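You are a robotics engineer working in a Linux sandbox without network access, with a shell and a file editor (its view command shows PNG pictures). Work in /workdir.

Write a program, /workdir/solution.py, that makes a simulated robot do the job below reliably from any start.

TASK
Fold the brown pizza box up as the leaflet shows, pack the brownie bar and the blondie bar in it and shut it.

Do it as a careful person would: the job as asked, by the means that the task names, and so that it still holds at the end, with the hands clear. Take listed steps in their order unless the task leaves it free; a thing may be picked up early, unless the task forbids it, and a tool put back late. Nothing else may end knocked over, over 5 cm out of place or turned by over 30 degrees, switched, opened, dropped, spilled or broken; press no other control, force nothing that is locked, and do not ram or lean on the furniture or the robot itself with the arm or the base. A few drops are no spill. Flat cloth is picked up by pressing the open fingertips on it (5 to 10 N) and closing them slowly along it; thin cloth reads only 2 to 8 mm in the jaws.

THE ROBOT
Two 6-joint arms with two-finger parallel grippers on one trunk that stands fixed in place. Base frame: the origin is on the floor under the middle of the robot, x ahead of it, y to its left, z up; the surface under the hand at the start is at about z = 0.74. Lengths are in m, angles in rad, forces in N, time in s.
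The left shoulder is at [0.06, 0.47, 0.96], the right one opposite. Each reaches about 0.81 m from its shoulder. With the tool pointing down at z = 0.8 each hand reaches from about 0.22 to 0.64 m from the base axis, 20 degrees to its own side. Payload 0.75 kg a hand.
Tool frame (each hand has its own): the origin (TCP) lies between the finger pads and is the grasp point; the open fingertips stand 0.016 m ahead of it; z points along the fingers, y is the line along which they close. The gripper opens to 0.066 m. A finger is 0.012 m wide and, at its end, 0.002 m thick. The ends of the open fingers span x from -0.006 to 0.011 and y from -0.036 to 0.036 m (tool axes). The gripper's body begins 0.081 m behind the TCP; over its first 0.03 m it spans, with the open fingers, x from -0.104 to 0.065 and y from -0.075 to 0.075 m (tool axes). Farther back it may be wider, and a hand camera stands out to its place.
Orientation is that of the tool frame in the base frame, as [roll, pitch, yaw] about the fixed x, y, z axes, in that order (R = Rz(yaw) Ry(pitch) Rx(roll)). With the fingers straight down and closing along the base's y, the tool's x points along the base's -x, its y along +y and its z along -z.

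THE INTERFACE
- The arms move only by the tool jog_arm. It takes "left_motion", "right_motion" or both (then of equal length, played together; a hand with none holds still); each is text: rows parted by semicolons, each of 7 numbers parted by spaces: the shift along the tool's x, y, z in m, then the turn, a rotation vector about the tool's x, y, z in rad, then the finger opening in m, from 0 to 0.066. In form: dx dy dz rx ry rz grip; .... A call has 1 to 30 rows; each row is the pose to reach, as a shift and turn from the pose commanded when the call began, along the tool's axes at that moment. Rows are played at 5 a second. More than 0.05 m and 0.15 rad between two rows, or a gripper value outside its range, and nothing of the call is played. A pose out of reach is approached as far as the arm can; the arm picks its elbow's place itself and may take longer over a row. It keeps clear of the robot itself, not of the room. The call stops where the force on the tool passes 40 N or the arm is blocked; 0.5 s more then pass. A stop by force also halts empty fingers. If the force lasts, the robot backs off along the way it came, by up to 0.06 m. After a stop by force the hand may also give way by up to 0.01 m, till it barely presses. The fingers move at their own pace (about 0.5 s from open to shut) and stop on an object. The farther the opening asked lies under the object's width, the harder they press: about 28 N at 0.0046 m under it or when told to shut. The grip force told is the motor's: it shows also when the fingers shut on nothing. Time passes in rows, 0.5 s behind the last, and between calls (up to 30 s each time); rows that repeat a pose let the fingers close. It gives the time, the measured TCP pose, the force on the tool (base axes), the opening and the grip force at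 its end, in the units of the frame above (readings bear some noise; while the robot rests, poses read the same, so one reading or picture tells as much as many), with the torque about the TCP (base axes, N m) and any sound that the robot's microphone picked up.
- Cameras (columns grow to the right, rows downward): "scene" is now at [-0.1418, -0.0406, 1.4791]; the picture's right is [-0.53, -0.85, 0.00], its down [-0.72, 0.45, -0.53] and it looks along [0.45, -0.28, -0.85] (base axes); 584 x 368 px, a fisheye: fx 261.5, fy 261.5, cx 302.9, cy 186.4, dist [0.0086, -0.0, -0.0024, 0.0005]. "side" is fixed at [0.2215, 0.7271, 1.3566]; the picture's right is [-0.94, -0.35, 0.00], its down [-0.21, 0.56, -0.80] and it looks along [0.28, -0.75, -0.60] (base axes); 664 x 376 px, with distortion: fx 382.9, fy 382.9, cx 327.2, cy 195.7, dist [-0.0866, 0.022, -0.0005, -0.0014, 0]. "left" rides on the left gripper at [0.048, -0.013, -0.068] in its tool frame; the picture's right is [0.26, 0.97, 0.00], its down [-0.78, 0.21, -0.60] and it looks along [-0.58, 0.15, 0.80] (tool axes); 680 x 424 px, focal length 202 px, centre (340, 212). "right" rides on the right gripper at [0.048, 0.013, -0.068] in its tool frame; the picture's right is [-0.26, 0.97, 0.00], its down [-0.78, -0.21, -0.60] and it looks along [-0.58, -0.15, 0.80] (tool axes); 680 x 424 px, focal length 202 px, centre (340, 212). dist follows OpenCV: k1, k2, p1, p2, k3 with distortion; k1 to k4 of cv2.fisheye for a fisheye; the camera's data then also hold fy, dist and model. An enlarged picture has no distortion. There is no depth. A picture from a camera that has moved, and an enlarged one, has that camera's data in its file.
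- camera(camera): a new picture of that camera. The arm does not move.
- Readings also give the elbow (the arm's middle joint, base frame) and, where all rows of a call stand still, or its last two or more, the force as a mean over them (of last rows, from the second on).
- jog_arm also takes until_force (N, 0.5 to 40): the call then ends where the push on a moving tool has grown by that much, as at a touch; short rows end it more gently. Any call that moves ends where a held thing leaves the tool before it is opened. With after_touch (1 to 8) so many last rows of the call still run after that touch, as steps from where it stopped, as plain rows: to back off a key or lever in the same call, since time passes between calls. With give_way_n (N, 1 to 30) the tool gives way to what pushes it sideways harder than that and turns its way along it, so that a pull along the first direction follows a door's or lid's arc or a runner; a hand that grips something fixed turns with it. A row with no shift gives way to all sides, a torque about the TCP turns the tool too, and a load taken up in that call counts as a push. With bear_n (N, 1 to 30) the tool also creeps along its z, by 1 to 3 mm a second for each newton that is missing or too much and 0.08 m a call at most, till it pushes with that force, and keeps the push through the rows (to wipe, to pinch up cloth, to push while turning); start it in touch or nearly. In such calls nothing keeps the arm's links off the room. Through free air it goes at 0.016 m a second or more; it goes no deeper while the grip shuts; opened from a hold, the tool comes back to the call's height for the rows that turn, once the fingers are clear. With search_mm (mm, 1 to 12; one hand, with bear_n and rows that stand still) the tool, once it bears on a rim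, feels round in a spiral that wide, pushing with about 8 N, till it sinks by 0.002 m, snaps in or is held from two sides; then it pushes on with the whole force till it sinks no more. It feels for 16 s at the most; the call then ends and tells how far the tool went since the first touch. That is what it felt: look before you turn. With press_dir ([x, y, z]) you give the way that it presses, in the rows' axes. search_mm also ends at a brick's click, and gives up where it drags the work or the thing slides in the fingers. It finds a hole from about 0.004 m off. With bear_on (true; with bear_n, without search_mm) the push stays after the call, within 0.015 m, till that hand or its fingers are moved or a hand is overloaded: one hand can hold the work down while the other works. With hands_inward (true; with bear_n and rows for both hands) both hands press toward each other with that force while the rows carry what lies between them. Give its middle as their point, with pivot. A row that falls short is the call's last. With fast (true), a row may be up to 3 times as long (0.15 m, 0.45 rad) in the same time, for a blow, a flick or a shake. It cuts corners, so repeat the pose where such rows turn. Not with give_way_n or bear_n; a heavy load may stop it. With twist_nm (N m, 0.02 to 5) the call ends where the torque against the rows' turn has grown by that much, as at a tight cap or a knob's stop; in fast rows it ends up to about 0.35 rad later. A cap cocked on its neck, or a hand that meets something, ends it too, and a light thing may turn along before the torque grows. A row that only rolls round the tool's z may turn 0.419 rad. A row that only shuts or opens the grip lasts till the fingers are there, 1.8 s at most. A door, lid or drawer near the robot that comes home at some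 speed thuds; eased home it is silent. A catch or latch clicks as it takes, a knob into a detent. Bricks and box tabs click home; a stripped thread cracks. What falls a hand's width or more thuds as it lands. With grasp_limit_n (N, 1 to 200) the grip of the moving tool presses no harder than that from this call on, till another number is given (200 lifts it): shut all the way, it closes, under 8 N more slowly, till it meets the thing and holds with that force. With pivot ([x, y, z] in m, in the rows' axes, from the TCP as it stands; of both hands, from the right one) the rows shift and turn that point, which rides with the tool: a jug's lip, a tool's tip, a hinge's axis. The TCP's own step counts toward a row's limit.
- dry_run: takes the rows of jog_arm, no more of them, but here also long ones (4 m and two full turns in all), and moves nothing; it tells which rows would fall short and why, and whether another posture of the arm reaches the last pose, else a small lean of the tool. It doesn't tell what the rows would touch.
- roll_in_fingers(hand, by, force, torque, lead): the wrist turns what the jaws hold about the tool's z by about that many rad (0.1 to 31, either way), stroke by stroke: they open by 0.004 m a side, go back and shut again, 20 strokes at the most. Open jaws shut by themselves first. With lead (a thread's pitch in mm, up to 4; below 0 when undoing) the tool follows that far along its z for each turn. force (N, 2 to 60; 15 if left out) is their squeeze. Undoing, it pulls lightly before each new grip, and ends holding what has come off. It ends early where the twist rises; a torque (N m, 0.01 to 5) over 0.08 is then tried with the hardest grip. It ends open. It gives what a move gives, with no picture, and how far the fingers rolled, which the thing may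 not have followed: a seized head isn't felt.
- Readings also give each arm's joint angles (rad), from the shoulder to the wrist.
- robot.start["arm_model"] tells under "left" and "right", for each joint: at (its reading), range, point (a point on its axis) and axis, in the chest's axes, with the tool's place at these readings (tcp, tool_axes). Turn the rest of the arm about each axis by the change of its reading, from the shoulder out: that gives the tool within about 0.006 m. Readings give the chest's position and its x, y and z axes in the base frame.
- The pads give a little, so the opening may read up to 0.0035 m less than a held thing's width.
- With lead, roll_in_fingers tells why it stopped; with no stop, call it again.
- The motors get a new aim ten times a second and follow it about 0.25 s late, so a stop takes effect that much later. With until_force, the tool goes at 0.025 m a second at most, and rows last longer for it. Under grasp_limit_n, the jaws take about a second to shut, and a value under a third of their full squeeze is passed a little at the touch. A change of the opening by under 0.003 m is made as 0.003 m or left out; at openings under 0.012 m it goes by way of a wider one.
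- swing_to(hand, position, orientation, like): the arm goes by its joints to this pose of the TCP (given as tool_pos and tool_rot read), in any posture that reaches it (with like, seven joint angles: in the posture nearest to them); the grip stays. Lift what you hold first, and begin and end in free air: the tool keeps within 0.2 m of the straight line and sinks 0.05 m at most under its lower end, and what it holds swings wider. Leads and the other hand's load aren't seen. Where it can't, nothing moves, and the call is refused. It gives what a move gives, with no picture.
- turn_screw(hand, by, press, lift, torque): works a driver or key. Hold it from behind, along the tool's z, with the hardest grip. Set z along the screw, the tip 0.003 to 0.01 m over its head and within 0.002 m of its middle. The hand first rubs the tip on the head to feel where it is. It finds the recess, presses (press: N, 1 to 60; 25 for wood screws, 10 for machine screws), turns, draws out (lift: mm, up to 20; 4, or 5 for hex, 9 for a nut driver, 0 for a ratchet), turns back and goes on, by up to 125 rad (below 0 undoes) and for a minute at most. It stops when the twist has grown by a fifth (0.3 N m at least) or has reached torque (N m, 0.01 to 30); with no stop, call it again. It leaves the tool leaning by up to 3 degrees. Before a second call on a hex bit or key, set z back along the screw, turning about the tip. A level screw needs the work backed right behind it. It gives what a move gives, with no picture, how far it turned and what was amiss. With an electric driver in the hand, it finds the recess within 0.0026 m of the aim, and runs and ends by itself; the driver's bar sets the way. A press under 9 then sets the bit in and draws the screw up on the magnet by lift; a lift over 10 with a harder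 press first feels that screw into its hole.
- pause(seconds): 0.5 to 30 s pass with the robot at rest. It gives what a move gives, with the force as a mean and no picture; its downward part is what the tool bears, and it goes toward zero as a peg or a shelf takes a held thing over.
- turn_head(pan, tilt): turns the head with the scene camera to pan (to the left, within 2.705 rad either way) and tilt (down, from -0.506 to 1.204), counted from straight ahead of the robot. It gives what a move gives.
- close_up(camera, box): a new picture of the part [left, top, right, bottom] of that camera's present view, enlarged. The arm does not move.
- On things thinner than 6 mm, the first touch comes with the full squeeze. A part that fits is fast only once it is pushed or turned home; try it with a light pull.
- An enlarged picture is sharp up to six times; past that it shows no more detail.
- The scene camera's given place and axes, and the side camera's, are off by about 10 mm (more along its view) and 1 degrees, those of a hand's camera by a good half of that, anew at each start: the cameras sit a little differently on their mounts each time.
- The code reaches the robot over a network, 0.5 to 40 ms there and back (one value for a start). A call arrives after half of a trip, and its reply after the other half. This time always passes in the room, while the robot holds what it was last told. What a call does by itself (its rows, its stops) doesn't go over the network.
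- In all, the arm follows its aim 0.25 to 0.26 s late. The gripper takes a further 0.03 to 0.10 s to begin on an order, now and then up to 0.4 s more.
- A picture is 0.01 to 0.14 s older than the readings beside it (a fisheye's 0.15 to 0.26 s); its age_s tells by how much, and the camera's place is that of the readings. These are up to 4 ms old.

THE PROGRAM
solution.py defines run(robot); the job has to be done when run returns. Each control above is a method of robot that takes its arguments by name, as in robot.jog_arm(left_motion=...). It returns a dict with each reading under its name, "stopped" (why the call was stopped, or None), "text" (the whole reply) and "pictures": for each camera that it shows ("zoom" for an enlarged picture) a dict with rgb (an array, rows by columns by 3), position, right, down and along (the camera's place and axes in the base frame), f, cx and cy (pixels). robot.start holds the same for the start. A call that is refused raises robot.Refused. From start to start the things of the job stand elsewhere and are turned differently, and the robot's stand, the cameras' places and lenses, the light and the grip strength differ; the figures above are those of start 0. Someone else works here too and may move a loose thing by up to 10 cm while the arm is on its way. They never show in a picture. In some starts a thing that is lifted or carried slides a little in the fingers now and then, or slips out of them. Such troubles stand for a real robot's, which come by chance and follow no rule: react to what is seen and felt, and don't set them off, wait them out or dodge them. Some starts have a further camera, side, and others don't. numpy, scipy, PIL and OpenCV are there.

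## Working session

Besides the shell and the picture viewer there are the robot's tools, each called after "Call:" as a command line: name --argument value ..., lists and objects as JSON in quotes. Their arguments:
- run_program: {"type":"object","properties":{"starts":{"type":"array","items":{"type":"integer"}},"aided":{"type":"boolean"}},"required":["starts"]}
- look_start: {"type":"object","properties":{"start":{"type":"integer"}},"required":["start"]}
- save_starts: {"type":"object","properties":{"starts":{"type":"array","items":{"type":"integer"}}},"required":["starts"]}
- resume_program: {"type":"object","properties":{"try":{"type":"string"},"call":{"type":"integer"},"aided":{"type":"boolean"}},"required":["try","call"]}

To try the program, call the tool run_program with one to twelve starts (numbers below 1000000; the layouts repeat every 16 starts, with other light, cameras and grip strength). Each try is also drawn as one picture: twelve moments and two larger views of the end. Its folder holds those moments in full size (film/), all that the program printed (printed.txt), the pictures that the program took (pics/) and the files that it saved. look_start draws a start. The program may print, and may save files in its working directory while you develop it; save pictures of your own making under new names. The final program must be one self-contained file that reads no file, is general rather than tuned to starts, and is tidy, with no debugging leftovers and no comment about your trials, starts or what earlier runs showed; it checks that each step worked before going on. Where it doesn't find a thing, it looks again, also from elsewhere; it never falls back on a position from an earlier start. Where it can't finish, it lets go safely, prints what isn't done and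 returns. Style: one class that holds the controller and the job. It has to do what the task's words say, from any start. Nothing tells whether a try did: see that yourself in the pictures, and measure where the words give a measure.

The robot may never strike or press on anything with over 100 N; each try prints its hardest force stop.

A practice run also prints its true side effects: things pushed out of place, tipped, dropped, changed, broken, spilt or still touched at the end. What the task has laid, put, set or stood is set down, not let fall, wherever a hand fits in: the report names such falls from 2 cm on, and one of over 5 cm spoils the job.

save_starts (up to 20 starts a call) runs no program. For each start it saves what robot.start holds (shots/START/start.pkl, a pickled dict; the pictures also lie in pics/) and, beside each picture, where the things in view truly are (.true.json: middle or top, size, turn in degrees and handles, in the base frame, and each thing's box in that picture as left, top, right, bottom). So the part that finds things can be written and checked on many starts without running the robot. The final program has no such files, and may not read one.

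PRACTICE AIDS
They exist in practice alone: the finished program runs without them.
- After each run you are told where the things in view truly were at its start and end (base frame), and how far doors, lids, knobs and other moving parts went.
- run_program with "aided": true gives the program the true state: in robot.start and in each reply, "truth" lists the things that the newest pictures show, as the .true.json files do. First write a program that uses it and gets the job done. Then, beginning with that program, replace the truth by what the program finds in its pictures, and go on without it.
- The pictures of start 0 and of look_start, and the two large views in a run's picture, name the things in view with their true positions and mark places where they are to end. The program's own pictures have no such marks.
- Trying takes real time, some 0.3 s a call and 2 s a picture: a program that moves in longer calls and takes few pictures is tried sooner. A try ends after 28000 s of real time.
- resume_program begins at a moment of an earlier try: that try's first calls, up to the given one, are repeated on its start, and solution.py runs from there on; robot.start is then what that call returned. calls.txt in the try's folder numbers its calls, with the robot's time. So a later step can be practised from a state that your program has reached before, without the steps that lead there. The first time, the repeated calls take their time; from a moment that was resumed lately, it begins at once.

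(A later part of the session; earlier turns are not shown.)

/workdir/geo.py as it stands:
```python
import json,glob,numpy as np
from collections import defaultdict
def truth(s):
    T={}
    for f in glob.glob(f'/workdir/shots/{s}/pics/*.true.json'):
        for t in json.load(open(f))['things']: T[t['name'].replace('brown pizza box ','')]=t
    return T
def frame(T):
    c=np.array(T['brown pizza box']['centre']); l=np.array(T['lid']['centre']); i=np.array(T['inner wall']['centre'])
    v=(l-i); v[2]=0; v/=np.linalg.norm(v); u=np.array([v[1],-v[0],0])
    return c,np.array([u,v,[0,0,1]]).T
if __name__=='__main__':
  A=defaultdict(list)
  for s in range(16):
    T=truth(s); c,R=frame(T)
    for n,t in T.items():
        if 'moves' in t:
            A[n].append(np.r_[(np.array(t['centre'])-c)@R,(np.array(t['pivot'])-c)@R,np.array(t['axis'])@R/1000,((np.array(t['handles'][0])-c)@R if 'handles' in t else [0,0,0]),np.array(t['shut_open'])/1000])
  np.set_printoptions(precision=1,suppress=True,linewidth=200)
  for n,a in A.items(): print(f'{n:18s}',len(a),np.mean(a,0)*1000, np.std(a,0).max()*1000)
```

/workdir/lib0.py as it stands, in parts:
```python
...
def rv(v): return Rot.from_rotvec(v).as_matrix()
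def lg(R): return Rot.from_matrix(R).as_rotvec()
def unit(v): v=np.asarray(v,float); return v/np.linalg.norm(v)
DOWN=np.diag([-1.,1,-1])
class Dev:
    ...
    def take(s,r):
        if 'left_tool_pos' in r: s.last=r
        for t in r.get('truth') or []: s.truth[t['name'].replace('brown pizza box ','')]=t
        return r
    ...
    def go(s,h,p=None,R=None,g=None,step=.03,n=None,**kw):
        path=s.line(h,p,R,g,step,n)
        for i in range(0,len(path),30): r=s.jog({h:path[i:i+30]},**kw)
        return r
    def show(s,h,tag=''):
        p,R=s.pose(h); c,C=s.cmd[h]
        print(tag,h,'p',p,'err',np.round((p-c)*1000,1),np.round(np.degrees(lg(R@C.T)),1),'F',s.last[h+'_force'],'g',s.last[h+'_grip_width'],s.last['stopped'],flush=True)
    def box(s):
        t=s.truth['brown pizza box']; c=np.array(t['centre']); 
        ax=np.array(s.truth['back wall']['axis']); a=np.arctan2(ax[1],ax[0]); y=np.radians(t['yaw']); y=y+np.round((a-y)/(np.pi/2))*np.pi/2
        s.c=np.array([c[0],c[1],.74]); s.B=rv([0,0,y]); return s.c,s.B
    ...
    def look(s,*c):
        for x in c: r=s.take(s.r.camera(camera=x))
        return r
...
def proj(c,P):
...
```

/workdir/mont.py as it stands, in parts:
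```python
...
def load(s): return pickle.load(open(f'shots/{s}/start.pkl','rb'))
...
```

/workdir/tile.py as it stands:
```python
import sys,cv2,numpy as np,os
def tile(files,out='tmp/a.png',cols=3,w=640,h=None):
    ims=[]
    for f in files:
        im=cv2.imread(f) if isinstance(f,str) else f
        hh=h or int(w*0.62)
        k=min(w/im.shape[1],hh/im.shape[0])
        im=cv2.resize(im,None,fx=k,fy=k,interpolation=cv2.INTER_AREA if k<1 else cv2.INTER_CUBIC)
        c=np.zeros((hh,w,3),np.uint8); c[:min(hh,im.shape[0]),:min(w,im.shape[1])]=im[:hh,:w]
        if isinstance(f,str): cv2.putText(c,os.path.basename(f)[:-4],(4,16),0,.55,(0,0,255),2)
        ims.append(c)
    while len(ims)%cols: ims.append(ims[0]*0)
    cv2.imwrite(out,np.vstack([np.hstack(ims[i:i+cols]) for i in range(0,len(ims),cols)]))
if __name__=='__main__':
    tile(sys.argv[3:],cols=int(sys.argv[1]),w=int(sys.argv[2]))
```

```bash
cd /workdir; cat > kin0.py <<'E'
import numpy as np
from lib0 import *
IDX=[0,1,3,4,5,6]
class Kin:
    def __init__(s,m):
        s.at=np.array(m['at'])[IDX]; s.pt=np.array(m['point'])[IDX]+[0,0,.96]; s.ax=np.array([unit(m['axis'][i]) for i in IDX])
        s.tcp=np.array(m['tcp'])+[0,0,.96]; s.R=Rot.from_matrix(np.array(m['tool_axes']).T).as_matrix(); s.lim=np.array(m['range'])[IDX]
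    def fk(s,q):
        R=np.eye(3); t=np.zeros(3); A=[];P=[]
        for i in range(6):
            A.append(R@s.ax[i]); P.append(R@s.pt[i]+t)
            Ri=rv(s.ax[i]*(q[i]-s.at[i])); t=t+R@(s.pt[i]-Ri@s.pt[i]); R=R@Ri
        p=R@s.tcp+t; A=np.array(A)
        return p,R@s.R,np.vstack([np.cross(A,p-np.array(P)).T,A.T])
    def ik(s,p,R,q):
        q=np.array(q,float)
        for _ in range(20):
            a,B,J=s.fk(q); e=np.r_[p-a,lg(R@B.T)]
            if abs(e).max()<1e-6: break
            q=q+np.linalg.solve(J.T@J+1e-6*np.eye(6),J.T@e)
        return q
E
python3 - <<'E'
from kin0 import *
L,T,M=pickle.load(open('runs/006_start8/log.pkl','rb'))
np.set_printoptions(precision=1,suppress=True,linewidth=200)
for h in('left','right'):
    K=Kin(M[h]); qp=None; print(h); E=[];Tq=[];DQ=[];FE=[]
    k=0
    for e in L:
        if e['h']!=h or e['tag'] not in('big','small','pause'): continue
        r=e['r']; qr=np.array(r[h+'_joint angles'])[IDX]; p=np.array(r[h+'_tool_pos']); R=Rot.from_euler('xyz',r[h+'_tool_rot']).as_matrix()
        q=K.ik(p,R,qr); qc=K.ik(*e['cmd'],qr); J=K.fk(q)[2]
        tau=J.T@np.r_[r[h+'_force'],r[h+'_torque']]
        FE.append(q-qr)
        if qp is not None:
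            E.append(q-qc);Tq.append(tau);DQ.append(q-qp)
            k+=1
            if k<17: print(f"{e['tag']:6s}",'dq',np.round((q-qp)*1000).astype(int),'err',(q-qc)*1000,'tau',tau)
        qp=q
    E=np.array(E);Tq=np.array(Tq);DQ=np.array(DQ)
    print('ik-read',np.mean(FE,0)*1000,np.std(FE,0)*1000)
    for j in range(6):
        up=DQ[:,j]>.02; dn=DQ[:,j]<-.02
        print(j,'up %.1f+-%.1f dn %.1f+-%.1f'%(E[up,j].mean()*1e3,E[up,j].std()*1e3,E[dn,j].mean()*1e3,E[dn,j].std()*1e3),'range %.1f %.1f'%(E[:,j].min()*1e3,E[:,j].max()*1e3),'tau fit',np.round(np.polyfit(E[:,j],Tq[:,j],1),2).tolist(),'corr %.2f'%np.corrcoef(E[:,j],Tq[:,j])[0,1])
E
P=runs/006_start8/pics; python3 tile.py 3 640 $P/*zoom.png $(ls $P/*left.png | sed -n '2p;5p;7p')
```

```text
left
pause  dq [  0   8 -15   3   6   2] err [-3.7  2.7 -7.5  6.2  7.7 -3.3] tau [ 0.3  0.2  0.9 -0.   1.  -0.1]
small  dq [  0  -4  41  -3 -18   2] err [ -4.2  29.2 -17.4   4.9   8.5  -3. ] tau [-0.3 -0.9 -2.1  0.1 -1.8 -0. ]
small  dq [  6 -15  35  -1 -19  -1] err [-5.6 21.4 -4.4  5.8  1.4  0.7] tau [-1.  -0.5 -2.2 -0.1 -2.1  0. ]
big    dq [  54 -551  733   54 -540 -263] err [-9.2 15.7 -9.6  1.8  8.3  4.1] tau [-0.7 -0.6 -1.9  0.1 -1.2  0.1]
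pause  dq [ 0 -3  5  0 -3 -1] err [-8.9 13.1 -4.5  1.6  5.2  3.5] tau [-0.8 -0.4 -2.   0.  -1.2  0.1]
small  dq [ 45  -2  13  -6 -25  31] err [ -7.1  13.5  -1.2  10.3   2.1 -15. ] tau [-0.2  0.2 -1.5  0.1 -1.  -0. ]
small  dq [  0  29 -65 -23  41  21] err [  1.6 -12.6  19.   10.6  -8.3 -12.3] tau [ 0.2  0.6  1.7 -0.1  0.9 -0. ]
big    dq [ -36 -102  404 -436 -476  234] err [  3.6  12.8  -4.6  23.5   2.1 -15.3] tau [-0.2 -0.1 -1.8 -0.1 -0.9 -0.1]
pause  dq [  0  -1   4 -10  -6   5] err [  3.6  11.5  -0.3  14.   -4.  -10.7] tau [ 0.5  0.2 -1.3  0.  -0.7 -0. ]
small  dq [-1  0 -5 -9 10  8] err [-5.5 -0.9 12.7  7.6 -0.2 -7.6] tau [-0.4  0.4  0.9 -0.   0.4 -0. ]
small  dq [-10  -1   0  45   0 -40] err [4.7 8.  4.2 4.4 4.2 5.8] tau [-0.2  1.4  0.8  0.   0.2  0. ]
big    dq [ 114  426 -668 -201  648  537] err [ -3.1 -11.   11.    5.8  -4.6  -7.8] tau [-0.1  0.8  2.   0.2  1.3 -0. ]
pause  dq [  1   5 -12  -2  11   2] err [-2.5 -6.  -0.5  3.8  6.7 -5.6] tau [-1.   0.4  1.7 -0.1  1.3  0. ]
small  dq [  0   0  12   4 -30   1] err [  2.6  -1.8 -16.2   3.5  11.   -3.2] tau [ 0.4 -0.7 -0.7 -0.  -0.2 -0. ]
small  dq [ -6   8  16   8 -10  -7] err [ 4.  -6.6 -8.6  9.6  6.6 -5.6] tau [-0.   0.   0.9  0.1  0.7  0. ]
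big    dq [-335 -331  339  861    9 -943] err [-1.3  9.3  2.6  4.  -3.4  0.2] tau [-0.3  0.4 -1.4  0.2 -1.2  0. ]
ik-read [-0.1 -0.3  0.5 -0.2 -0.3 -0.4] [0.7 1.2 2.3 1.3 1.5 1.4]
0 up -1.2+-13.8 dn 6.8+-14.8 range -28636.0 39.5 tau fit [-0.0, -0.19] corr -0.03
1 up -7.1+-20.8 dn 18.0+-61.2 range -137822.3 183.2 tau fit [-0.0, 0.13] corr -0.11
2 up 19.3+-115.3 dn 29.7+-71.6 range -357.9 304653.2 tau fit [0.0, -0.27] corr 0.13
3 up 56.7+-75.1 dn 37.9+-51.3 range -94800.8 194.7 tau fit [0.0, 0.02] corr 0.07
4 up -27.2+-45.2 dn -21.2+-69.3 range -129090.3 153.6 tau fit [-0.01, -0.24] corr -0.18
5 up -20.7+-29.1 dn -1.6+-48.8 range -2215.0 111.8 tau fit [-0.01, 0.01] corr -0.07
right
pause  dq [ 1  3 -9 -2  3  2] err [ -3.2   3.2  -1.1 -18.7   7.    1.6] tau [ 0.2  1.   1.9 -0.   1.1 -0. ]
small  dq [  1  11 -14  -4  13  26] err [ -5.8  -1.8  10.5 -15.7   2.    1.2] tau [ 0.   0.7  1.9 -0.2  1.2 -0.1]
small  dq [  8   1  24   0 -42 -13] err [ -6.2   6.7  -9.2 -22.8   4.9  14.8] tau [-0.3 -0.7 -1.  -0.1 -0.5  0. ]
big    dq [ -52   58    9 -172   48 -547] err [  5.2  -2.2   0.8 -11.2  -3.2  14.5] tau [-0.2 -0.8 -0.8 -0.  -0.3  0. ]
pause  dq [ 0  3  1 -2  4 -3] err [  4.8   0.6   1.5 -12.9   0.9  11.4] tau [-0.2 -0.2  0.7  0.   0.6  0.1]
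small  dq [  1  17 -28  -2  35  -1] err [-7.9 -1.2  8.3 -9.7  1.2  5.2] tau [-0.3  0.   1.6 -0.   1.3  0. ]
small  dq [ 4  0  6 -6 -8  9] err [ -5.5  18.4 -12.6 -17.6   8.1   5.7] tau [-0.6 -0.7 -1.7 -0.3 -1.  -0.1]
big    dq [  39   -9 -231 -195   91  322] err [ -5.4  13.8   5.2 -11.8   5.9  -2.9] tau [-0.1  0.7  1.1  0.1  0.7 -0. ]
pause  dq [ 0  1 -2 -1  2  0] err [ -5.6  14.4   2.8 -12.7   7.5  -2.4] tau [-0.3  0.6  0.9  0.   0.5 -0. ]
small  dq [  1   3 -34   9  18 -27] err [  4.1  -1.3   9.9 -16.    0.9   7.1] tau [0.2 0.8 2.  0.3 1.5 0.1]
small  dq [ -1   0  24 -10 -20  21] err [ -0.9  21.1 -13.3  -6.4   8.2  -4.5] tau [ 0.6 -0.4 -1.7  0.  -1.4 -0. ]
big    dq [ -14  346 -692  314  457  -82] err [  32.6   32.8 -176.1 2784.3 9591.4 3164.7] tau [ 0.5 -0.1  0.5  0.1  1.   0. ]
pause  dq [-1 -1  2  1 -4 -1] err [  31.8   86.1 -280.  -349.     8.6   48.5] tau [ 0.3 -0.1 -0.1  0.  -0.2  0. ]
small  dq [-19   4  -2   1  -2  -1] err [   5.  -463.7  692.7  -98.7 -613.2  414.7] tau [-0.   0.2  0.2  0.   0.2  0.1]
small  dq [ -1 -94 201  -3 -88  -6] err [  -813.7 -72991.3 146721.5  -3274.4 -69413.5  16690.8] tau [-0.6 -0.4 -1.8 -0.1 -2.3  0. ]
big    dq [ -11 -414  954 -612 -707  743] err [   5.7 -166.6  306.  -514.3 -222.   293. ] tau [ 0.6  0.1 -1.6 -0.1 -1.1 -0. ]
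ik-read [ 0.2  0.6 -1.4  0.1  0.7 -0.2] [0.7 4.  8.  1.3 4.5 1.5]
0 up -11.8+-28.7 dn -0.4+-14.5 range -46923.4 135111.6 tau fit [0.0, -0.01] corr 0.03
1 up 3732.0+-10589.9 dn -4971.1+-30869.0 range -183188.2 38928.4 tau fit [-0.0, 0.18] corr -0.04
2 up 6401.9+-46767.3 dn 18581.6+-93959.2 range -84797.6 385524.6 tau fit [0.0, 0.18] corr 0.01
3 up 878.6+-1792.9 dn -372.7+-254.9 range -31871.4 163919.5 tau fit [-0.0, 0.0] corr -0.04
4 up 5436.1+-13469.8 dn -4566.0+-22902.0 range -221842.1 42951.6 tau fit [-0.0, 0.16] corr -0.01
5 up -1370.5+-5774.8 dn -3989.9+-13131.7 range -43281.7 40979.8 tau fit [0.0, 0.0] corr 0.24
```

View /workdir/tmp/a.png

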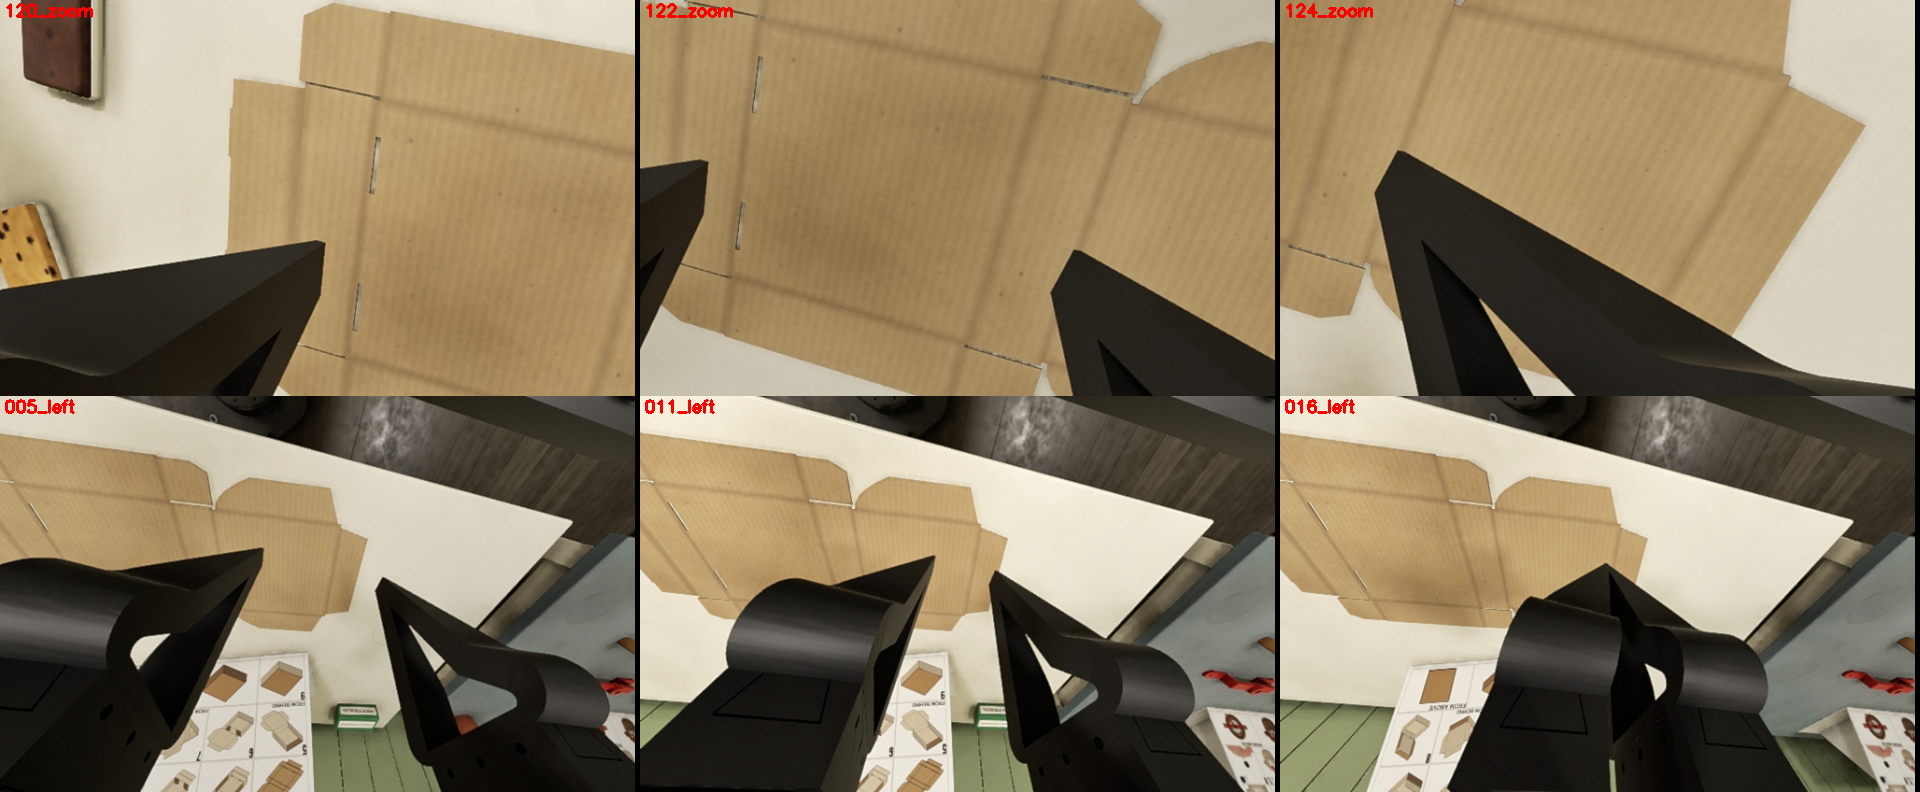

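```bash
cd /workdir; (cat lib0.py; tail -n +3 kin0.py) > solution.py
cat >> solution.py <<'E'
def run(robot):
    d=Dev(robot); d.box(); L=[]
    def rec(h,tag,pic=False):
        e=dict(h=h,tag=tag,cmd=d.cmd[h],r={k:v for k,v in d.last.items() if k not in('pictures','text','truth')})
        if pic: e['pic']=d.look(h)['pictures'][h]
        L.append(e)
    d.go('left',[.3,.42,1.05],DOWN)
    h='right'; K=Kin(robot.start['arm_model'][h])
    for p,R in(([.36,-.02,.86],rv([.4,0,0])@DOWN),([.33,-.1,.85],rv([0,-.3,0])@rv([0,0,1.2])@DOWN)):
        r=d.take(robot.swing_to(hand=h,position=p,orientation=list(Rot.from_matrix(R).as_euler('xyz')))); d.cmd[h]=(np.array(p),R)
        print(r['text'][-300:]); d.show(h); rec(h,'swing',True)
        q0=K.ik(*d.cmd[h],np.array(r[h+'_joint angles'])[IDX])
        for j in range(6):
            for k,a in enumerate((.04,.03,.02,.01,0,-.01,-.02,-.04,-.04,-.04,-.03,-.02,-.01,0)):
                q=q0.copy(); q[j]+=a*(1 if j<3 else 2)
                P,Q,_=K.fk(q); d.go(h,P,Q,n=1); rec(h,(j,a),k in(0,7))
    d.take(robot.pause(seconds=5)); rec(h,'p5'); d.show(h)
    d.take(robot.pause(seconds=20)); rec(h,'p20'); d.show(h)
    pickle.dump((L,d.truth,robot.start['arm_model']),open('log.pkl','wb'))
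E
```

```text
(no output)
```

Call:
run_program --starts '[8]' --aided true

```text
start 8: the program ran to its end; ended at 154 s after 199 calls; force stops 0; side effects: none; picture: runs/007_start8/film.png
truly, at the start (base frame, m): brown pizza box middle [0.431, 0.024, 0.741], turned 6.0 degrees; brownie bar middle [0.35, -0.322, 0.75], turned 3.0 degrees; brown pizza box inside top [0.431, 0.025, 0.742], turned 6.0 degrees; blondie bar middle [0.568, -0.339, 0.75], turned 27.0 degrees; brown pizza box left side middle [0.314, 0.012, 0.741], turned to 0.0 degrees (shut 90.0, open 0.0); brown pizza box left back ear middle [0.303, 0.132, 0.741], turned to 0.0 degrees (shut 90.0, open 0.0); brown pizza box inner wall middle [0.448, -0.153, 0.741], turned to -0.0 degrees (shut 90.0, open 0.0); brown pizza box left front ear middle [0.327, -0.109, 0.741], turned to -0.0 degrees (shut 90.0, open 0.0); brown pizza box back wall middle [0.419, 0.144, 0.741], turned to -0.0 degrees (shut 90.0, open 0.0); brown pizza box wall top middle [0.445, -0.125, 0.741], turned to -0.0 degrees (shut 90.0, open 0.0); brown pizza box front wall middle [0.443, -0.096, 0.741], turned to -0.0 degrees (shut 90.0, open 0.0); brown pizza box left lid wing middle [0.3, 0.254, 0.741], turned to 0.0 degrees (shut 90.0, open 0.0); brown pizza box right front ear middle [0.559, -0.086, 0.741], turned to -0.0 degrees (shut 90.0, open 0.0); brown pizza box lid middle [0.408, 0.26, 0.741], turned to 0.0 degrees (shut 90.0, open 0.0); brown pizza box right side middle [0.548, 0.035, 0.741], turned to 0.0 degrees (shut 90.0, open 0.0); brown pizza box right back ear middle [0.536, 0.154, 0.741], turned to 0.0 degrees (shut 90.0, open 0.0)
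truly, at the end (base frame, m): brown pizza box middle [0.431, 0.024, 0.741], turned 6.0 degrees; brownie bar middle [0.35, -0.322, 0.75], turned 3.0 degrees; brown pizza box inside top [0.431, 0.025, 0.742], turned 6.0 degrees; blondie bar middle [0.568, -0.339, 0.75], turned 27.0 degrees; brown pizza box left front ear middle [0.327, -0.109, 0.741], turned to -0.0 degrees (shut 90.0, open 0.0); brown pizza box left side middle [0.314, 0.012, 0.741], turned to 0.0 degrees (shut 90.0, open 0.0); brown pizza box front wall middle [0.443, -0.096, 0.741], turned to -0.0 degrees (shut 90.0, open 0.0); brown pizza box wall top middle [0.445, -0.125, 0.741], turned to -0.0 degrees (shut 90.0, open 0.0); brown pizza box inner wall middle [0.448, -0.153, 0.741], turned to -0.0 degrees (shut 90.0, open 0.0); brown pizza box right front ear middle [0.559, -0.086, 0.741], turned to -0.0 degrees (shut 90.0, open 0.0); brown pizza box left back ear middle [0.303, 0.132, 0.741], turned to 0.0 degrees (shut 90.0, open 0.0); brown pizza box right side middle [0.548, 0.035, 0.741], turned to 0.0 degrees (shut 90.0, open 0.0); brown pizza box back wall middle [0.419, 0.144, 0.741], turned to -0.0 degrees (shut 90.0, open 0.0); brown pizza box lid flap middle [0.397, 0.373, 0.741], turned to 0.0 degrees (shut 90.0, open 0.0); brown pizza box right back ear middle [0.536, 0.154, 0.741], turned to 0.0 degrees (shut 90.0, open 0.0); brown pizza box left lid wing middle [0.3, 0.254, 0.741], turned to 0.0 degrees (shut 90.0, open 0.0)
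truly, parts that move: brown pizza box left side turns from 90 (shut) to 0 (open) degrees: 0 at the start, 0 to 0 on the way, 0 at the end; brown pizza box left back ear turns from 90 (shut) to 0 (open) degrees: 0 at the start, 0 to 0 on the way, 0 at the end; brown pizza box inner wall turns from 90 (shut) to 0 (open) degrees: -0 at the start, -0 to -0 on the way, -0 at the end; brown pizza box left front ear turns from 90 (shut) to 0 (open) degrees: -0 at the start, -0 to -0 on the way, -0 at the end; brown pizza box back wall turns from 90 (shut) to 0 (open) degrees: -0 at the start, -0 to -0 on the way, -0 at the end; brown pizza box wall top turns from 90 (shut) to 0 (open) degrees: -0 at the start, -0 to -0 on the way, -0 at the end; brown pizza box front wall turns from 90 (shut) to 0 (open) degrees: -0 at the start, -0 to -0 on the way, -0 at the end; brown pizza box left lid wing turns from 90 (shut) to 0 (open) degrees: 0 at the start, 0 to 0 on the way, 0 at the end
 -0.04, 0.07]
right_grip_width: 0.066
right_grip_force: 0.1
right_joint angles: [0.894, 0.574, 0.0, 1.48, 0.337, 0.817, 0.689]
right_elbow: [0.193, -0.3039, 1.1791]
chest position: [0.0001, -0.0001, 0.96]
chest axes: [[1.0, 0.0, 0.0], [0.0, 1.0, 0.0], [0.0, 0.0, 1.0]]
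head pan, tilt: [-0.168, 0.895]
 right p [ 0.3578 -0.0224  0.8543] err [-2.2 -2.4 -5.7] [-1.   0.4  0.4] F [-0.2, -0.6, 2.1] g 0.066 None
0.01, -0.07]
right_grip_width: 0.066
right_grip_force: 0.0
right_joint angles: [1.047, 0.454, 0.0, 1.744, -0.339, 0.852, 0.066]
right_elbow: [0.1532, -0.31, 1.2042]
chest position: [0.0001, -0.0001, 0.96]
chest axes: [[1.0, 0.0, 0.0], [0.0, 1.0, 0.0], [0.0, 0.0, 1.0]]
head pan, tilt: [-0.168, 0.895]
 right p [ 0.3289 -0.104   0.8356] err [ -1.1  -4.  -14.4] [-1.2  1.2 -0.7] F [2.3, 4.4, -1.8] g 0.066 None
 right p [ 0.3278 -0.1047  0.8403] err [-2.2 -4.7 -9.7] [-1.2  0.6  0.1] F [0.9, -0.2, 0.4] g 0.066 None
 right p [ 0.3273 -0.1048  0.8402] err [-2.7 -4.8 -9.8] [-1.2  0.6  0.1] F [0.3, -0.1, 0.1] g 0.066 None
```

```bash
cd /workdir; python3 - <<'E'
from kin0 import *
from scipy.optimize import least_squares
L,T,M=pickle.load(open('runs/007_start8/log.pkl','rb'))
L2=pickle.load(open('runs/006_start8/log.pkl','rb'))[0]
np.set_printoptions(precision=1,suppress=True,linewidth=200)
# nominal chain fit
def fk(q,sg,x):
    a,b,c,l,t,ox=x
    R=rv([0,0,-sg*q[0]]); p=np.array([.06,.47*sg,.96])
    R=R@rv([0,q[1],0]); p=p+R@[b,0,a]
    R=R@rv([0,q[2]-np.pi/2,0]); p=p+R@[c,0,0]
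    R=R@rv([-sg*q[3],0,0])@rv([0,q[4],0])@rv([-sg*q[5],0,0])
    return p+R@[t,l,ox],R@np.array([[0,0,1],[0,1,0],[-1,0,0]])
for h,sg in(('left',1),('right',-1)):
    D=[e['r'] for e in L2+L if e['h']==h and 'r' in e][::3]
    def res(x):
        o=[]
        for r in D:
            q=np.array(r[h+'_joint angles'])[IDX]+x[6:]; p,R=fk(q,sg,x[:6])
            o+=[*(p-r[h+'_tool_pos']),*(.2*lg(R.T@Rot.from_euler('xyz',r[h+'_tool_rot']).as_matrix()))]
        return np.array(o)
    s=least_squares(res,[.3,.06,.3,0,.2,0,0,0,0,0,0,0]); print(h,np.round(s.x,4).tolist(),s.fun.std())
h='right'; K=Kin(M[h])
out={}
n=0
for e in L:
    r=e['r']; qr=np.array(r[h+'_joint angles'])[IDX]; p=np.array(r[h+'_tool_pos']); R=Rot.from_euler('xyz',r[h+'_tool_rot']).as_matrix()
    q=K.ik(p,R,qr); qc=K.ik(*e['cmd'],qr); J=K.fk(q)[2]
    tau=J.T@np.r_[r[h+'_force'],r[h+'_torque']]
    if isinstance(e['tag'],tuple):
        j=e['tag'][0]; out.setdefault((n,j),[]).append(((q-qc)[j]*1000,tau[j]))
    else: n+=1; print(e['tag'],(q-qc)*1000,tau)
for k,v in out.items():
    v=np.array(v); print(k,v[:,0],'\n       ',np.round(v[:,1],1))
E
```

```text
left [0.3008, 0.0549, 0.2995, -0.0004, 0.1997, -0.0, -0.0005, 0.0164, -0.016, -0.001, -0.001, 0.0004] 0.0002757096240580109
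right [0.3002, 0.0589, 0.3001, 0.0001, 0.1997, -0.0004, -0.0003, 0.0027, -0.0029, -0.0004, -0.0002, 0.0005] 0.00025538811810424454
swing [ 1.8  8.1  2.  -8.1  8.   1.3] [-0.  -1.  -0.5 -0.1  0.  -0.1]
swing [-5.1 30.5  1.   8.4 -2.2  2.2] [ 0.3  0.1 -1.4  0.  -1.   0.1]
p5 [-0.8 14.9 11.2 -1.5 -3.  -0.8] [-0.3 -0.2 -0.2 -0.1 -0.1 -0. ]
p20 [ 0.1 14.2 12.8 -1.8 -3.6  0.5] [-0.1 -0.1 -0.1 -0.1 -0.  -0. ]
(1, 0) [ -3.9   5.9   5.2   3.8   5.5   4.4   3.    3.2   3.1   2.8  -7.2  -6.9  -8.4 -10.2] 
        [ 0.5  0.2  0.3  0.4  0.1  0.3  0.3  0.2  0.4  0.   0.  -0.3 -0.2 -0.6]
(1, 1) [ 9.5 20.5 30.4 37.2 35.2 35.2 36.  30.9 30.  29.7 19.7  9.5  5.5  4.6] 
        [-0.1  0.1  0.1  0.9  1.4  0.   0.7  0.4  0.7  0.8 -0.2 -0.6 -1.1 -0.7]
(1, 2) [ 5.5 15.  15.6 20.  19.5 21.7 17.8 18.6 19.  18.5  8.5 -2.2  3.2  2.7] 
        [-0.7  0.6  1.7  1.5  1.1  1.6  1.8  1.4  1.2  1.4  0.  -0.5 -0.8 -0.6]
(1, 3) [-8.9  1.9  2.7 -0.9  3.6  0.9 -0.9  2.9  3.5  3.4 -6.9 -8.5 -4.8 -6. ] 
        [-0.1  0.   0.2 -0.  -0.  -0.1 -0.1  0.1  0.1  0.  -0.1 -0.2 -0.   0. ]
(1, 4) [ 0.6  9.3  3.9 11.7 11.1  8.1 14.4  4.8  3.8  3.4 -2.   2.4 -1.  -3.8] 
        [ 0.5  0.5  0.1  0.4  1.   0.1  0.5 -0.3 -0.3 -0.3 -0.6  0.  -0.1 -0.2]
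(1, 5) [ -4.6  10.2  -2.4   2.9   1.8   3.1   0.7   4.6   4.6   4.6  -5.4 -11.7  -3.6  -5.7] 
        [-0.   0.   0.   0.   0.1  0.   0.   0.   0.   0.  -0.  -0.1 -0.   0. ]
(2, 0) [ -3.2   6.6   3.4   2.5   3.7   5.    4.7   1.3   1.    0.8  -8.6  -9.  -11.5  -8.1] 
        [ 0.2  0.9  0.4  0.7  0.2  0.2  0.4  0.5  0.3  0.2 -0.2  0.2  0.   0.2]
(2, 1) [ 4.1 14.6 24.  27.4 28.5 27.2 27.3 29.8 30.1 29.7 18.5  8.4  4.   3.9] 
        [-0.6  0.2  1.1  0.6  0.7  0.2  0.8  1.   1.1  0.7  0.5 -0.7 -0.7 -0.5]
(2, 2) [ 0.2 11.5 16.5 21.9 17.4 16.5 18.4 21.9 21.  20.   9.4  3.5  4.1  6.7] 
        [-0.9  0.5  1.4  1.4  1.8  1.2  1.3  1.1  1.1  1.   0.1 -0.6 -1.  -0.4]
(2, 3) [-4.6  4.3  5.2  5.6  4.3  4.5  1.9  9.1  3.9  3.9 -5.5  0.7  2.3 -4.4] 
        [-0.1  0.  -0.   0.   0.   0.  -0.2  0.2  0.   0.   0.   0.   0.2 -0.1]
(2, 4) [-5.9  1.4  8.5  5.2  0.9  8.6  6.8  8.9  8.8  9.  -2.2 -2.5 -3.3 -5.8] 
        [0.3 0.1 0.8 0.5 0.1 0.8 0.5 0.6 0.8 0.7 0.6 0.2 0.1 0.1]
(2, 5) [-3.5  8.2  6.   8.   5.4  1.4  5.8  4.8  4.9  5.2 -9.1 -7.8 -8.  -0.5] 
        [ 0.   0.   0.1  0.1  0.   0.   0.   0.   0.   0.  -0.1 -0.  -0.  -0. ]
```

```bash
cd /workdir
cat > flat0.py <<'E'
from kin0 import *
import cv2
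from scipy.optimize import least_squares
from scipy.ndimage import map_coordinates, gaussian_filter
from geo import truth,frame
def campose(c,x):
    c=dict(c); R=rv(x[3:6])
    for k in('right','down','along'): c[k]=R@c[k]
    c['position']=c['position']+x[:3]; return c
CRE=[((-91,-90),(-91,90)),((91,-90),(91,90)),((-88,94.6),(88,94.6)),((-25,-94.6),(25,-94.6)),((-85,146.7),(85,146.7)),((-85,-149),(85,-149)),((-87.6,155),(-87.6,320)),((87.6,155),(87.6,320)),
 ((95,92.1),(140,92.1)),((-95,92.1),(-140,92.1)),((95,-92.1),(140,-92.1)),((-95,-92.1),(-140,-92.1))]
def fit(pics,c0,B,feats,x=None,rad=(14,8,5,3,3),z=1.6):
    x=np.zeros(6) if x is None else x
    P=[];T=[];K=[]
    for a,b,k in feats:
        a=np.array(a,float);b=np.array(b,float); n=max(2,int(np.linalg.norm(b-a)/4))
        for t in (np.arange(n)+.5)/n: P.append([*(a+(b-a)*t),z]); T.append([*unit(b-a),0]); K.append(k)
    P=c0+np.array(P)@B.T/1000; T=np.array(T)@B.T; K=np.array(K); N=np.cross(T,[0,0,1])
    for r in rad:
        obs=[]
        for c in pics:
            cc=campose(c,x); im=c['rgb'].astype('f')+3; H,W=im.shape[:2]
            s=np.arange(-r-4,r+4.01,.25); t=np.arange(-3,3.1,1.)
            Q=P[:,None,None]+N[:,None,None]*s[None,:,None,None]/1000+T[:,None,None]*t[None,None,:,None]/1000
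            X,Y=proj(cc,Q); front=((Q-cc['position'])@cc['along']).min((1,2))>.02
            S=lambda ch: map_coordinates(ch,[Y-.5,X-.5],order=1,cval=0)
            lum=S(im[...,0]); ok=front&(lum.min((1,2))>70)
            rid=-gaussian_filter(np.log(lum+1).mean(2),(0,6),order=(0,2))*-1*36
            sat=S(np.log(im[...,0]/im[...,2])).mean(2); edge=-gaussian_filter(sat,(0,3),order=(0,1))*3
            sc=np.where(K[:,None]==0,rid*8,edge*3)[:,16:-16]; j=sc.argmax(1); ok&=(sc.max(1)>.12)&(j>0)&(j<sc.shape[1]-1)
            M=P+N*s[16:-16][j][:,None]/1000; X,Y=proj(cc,M)
            obs.append((c,X[ok],Y[ok],P[ok],T[ok]))
        def res(x):
            o=[]
            for c,X,Y,Pp,Tt in obs:
                cc=campose(c,x); a=np.array(proj(cc,Pp)).T; b=np.array(proj(cc,Pp+Tt*.001)).T-a; b/=np.linalg.norm(b,axis=1)[:,None]
                o+=list(((X-a[:,0])*b[:,1]-(Y-a[:,1])*b[:,0])*202/c['f'])
            return np.r_[o,x[:3]/.02,x[3:]/.1]
        s=least_squares(res,x,loss='cauchy',f_scale=max(.3,r/8),x_scale=.01); x=s.x
    return x,np.median(abs(s.fun)),len(s.fun)
def rect(c,c0,B,us,vs,z=.0016):
    v,u=np.meshgrid(vs,us); P=c0+(u[...,None]*B[:,0]+v[...,None]*B[:,1])/1000+[0,0,z]
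    X,Y=proj(c,P); return cv2.remap(c['rgb'][:,:,::-1],(X-.5).astype('f'),(Y-.5).astype('f'),cv2.INTER_CUBIC)
if __name__=='__main__':
    L,T,M=pickle.load(open('runs/006_start8/log.pkl','rb'))
    c0,B=frame(truth(8)); c0[2]=.74
    Z=[e['pic'] for e in L if e['tag']=='zoom']
    x,m,n=fit(Z,c0,B,[(a,b,0) for a,b in CRE],rad=(20,14,8,5,3,3)); print(x,m,n)
    us=np.arange(10,-155,-.16)
    out=[]
    for c,vs in((Z[0],np.arange(-20,-215,-.16)),(Z[1],np.arange(250,55,-.16)),(Z[2],np.arange(390,195,-.16))):
        im=rect(campose(c,x),c0,B,us,vs)
        for u in range(-150,10,10):
            y=int((10-u)/.16); im[y,::6]=(255,0,0); cv2.putText(im,str(u),(0,y),0,.6,(255,0,0),2)
        for v in range(-210,400,10):
            xx=int((vs[0]-v)/.16)
            if 0<=xx<im.shape[1]: im[::6,xx]=(255,0,0); cv2.putText(im,str(v),(xx-20,20),0,.6,(255,0,0),2)
        out.append(im)
    cv2.imwrite('tmp/a.png',np.hstack([out[0][:,200:],out[1][:,:1100]])); cv2.imwrite('tmp/b.png',out[2])
E
python3 flat0.py
```

```text
[ 0.0033  0.004   0.012   0.0085  0.028  -0.0627] 0.14429385037133133 371
```

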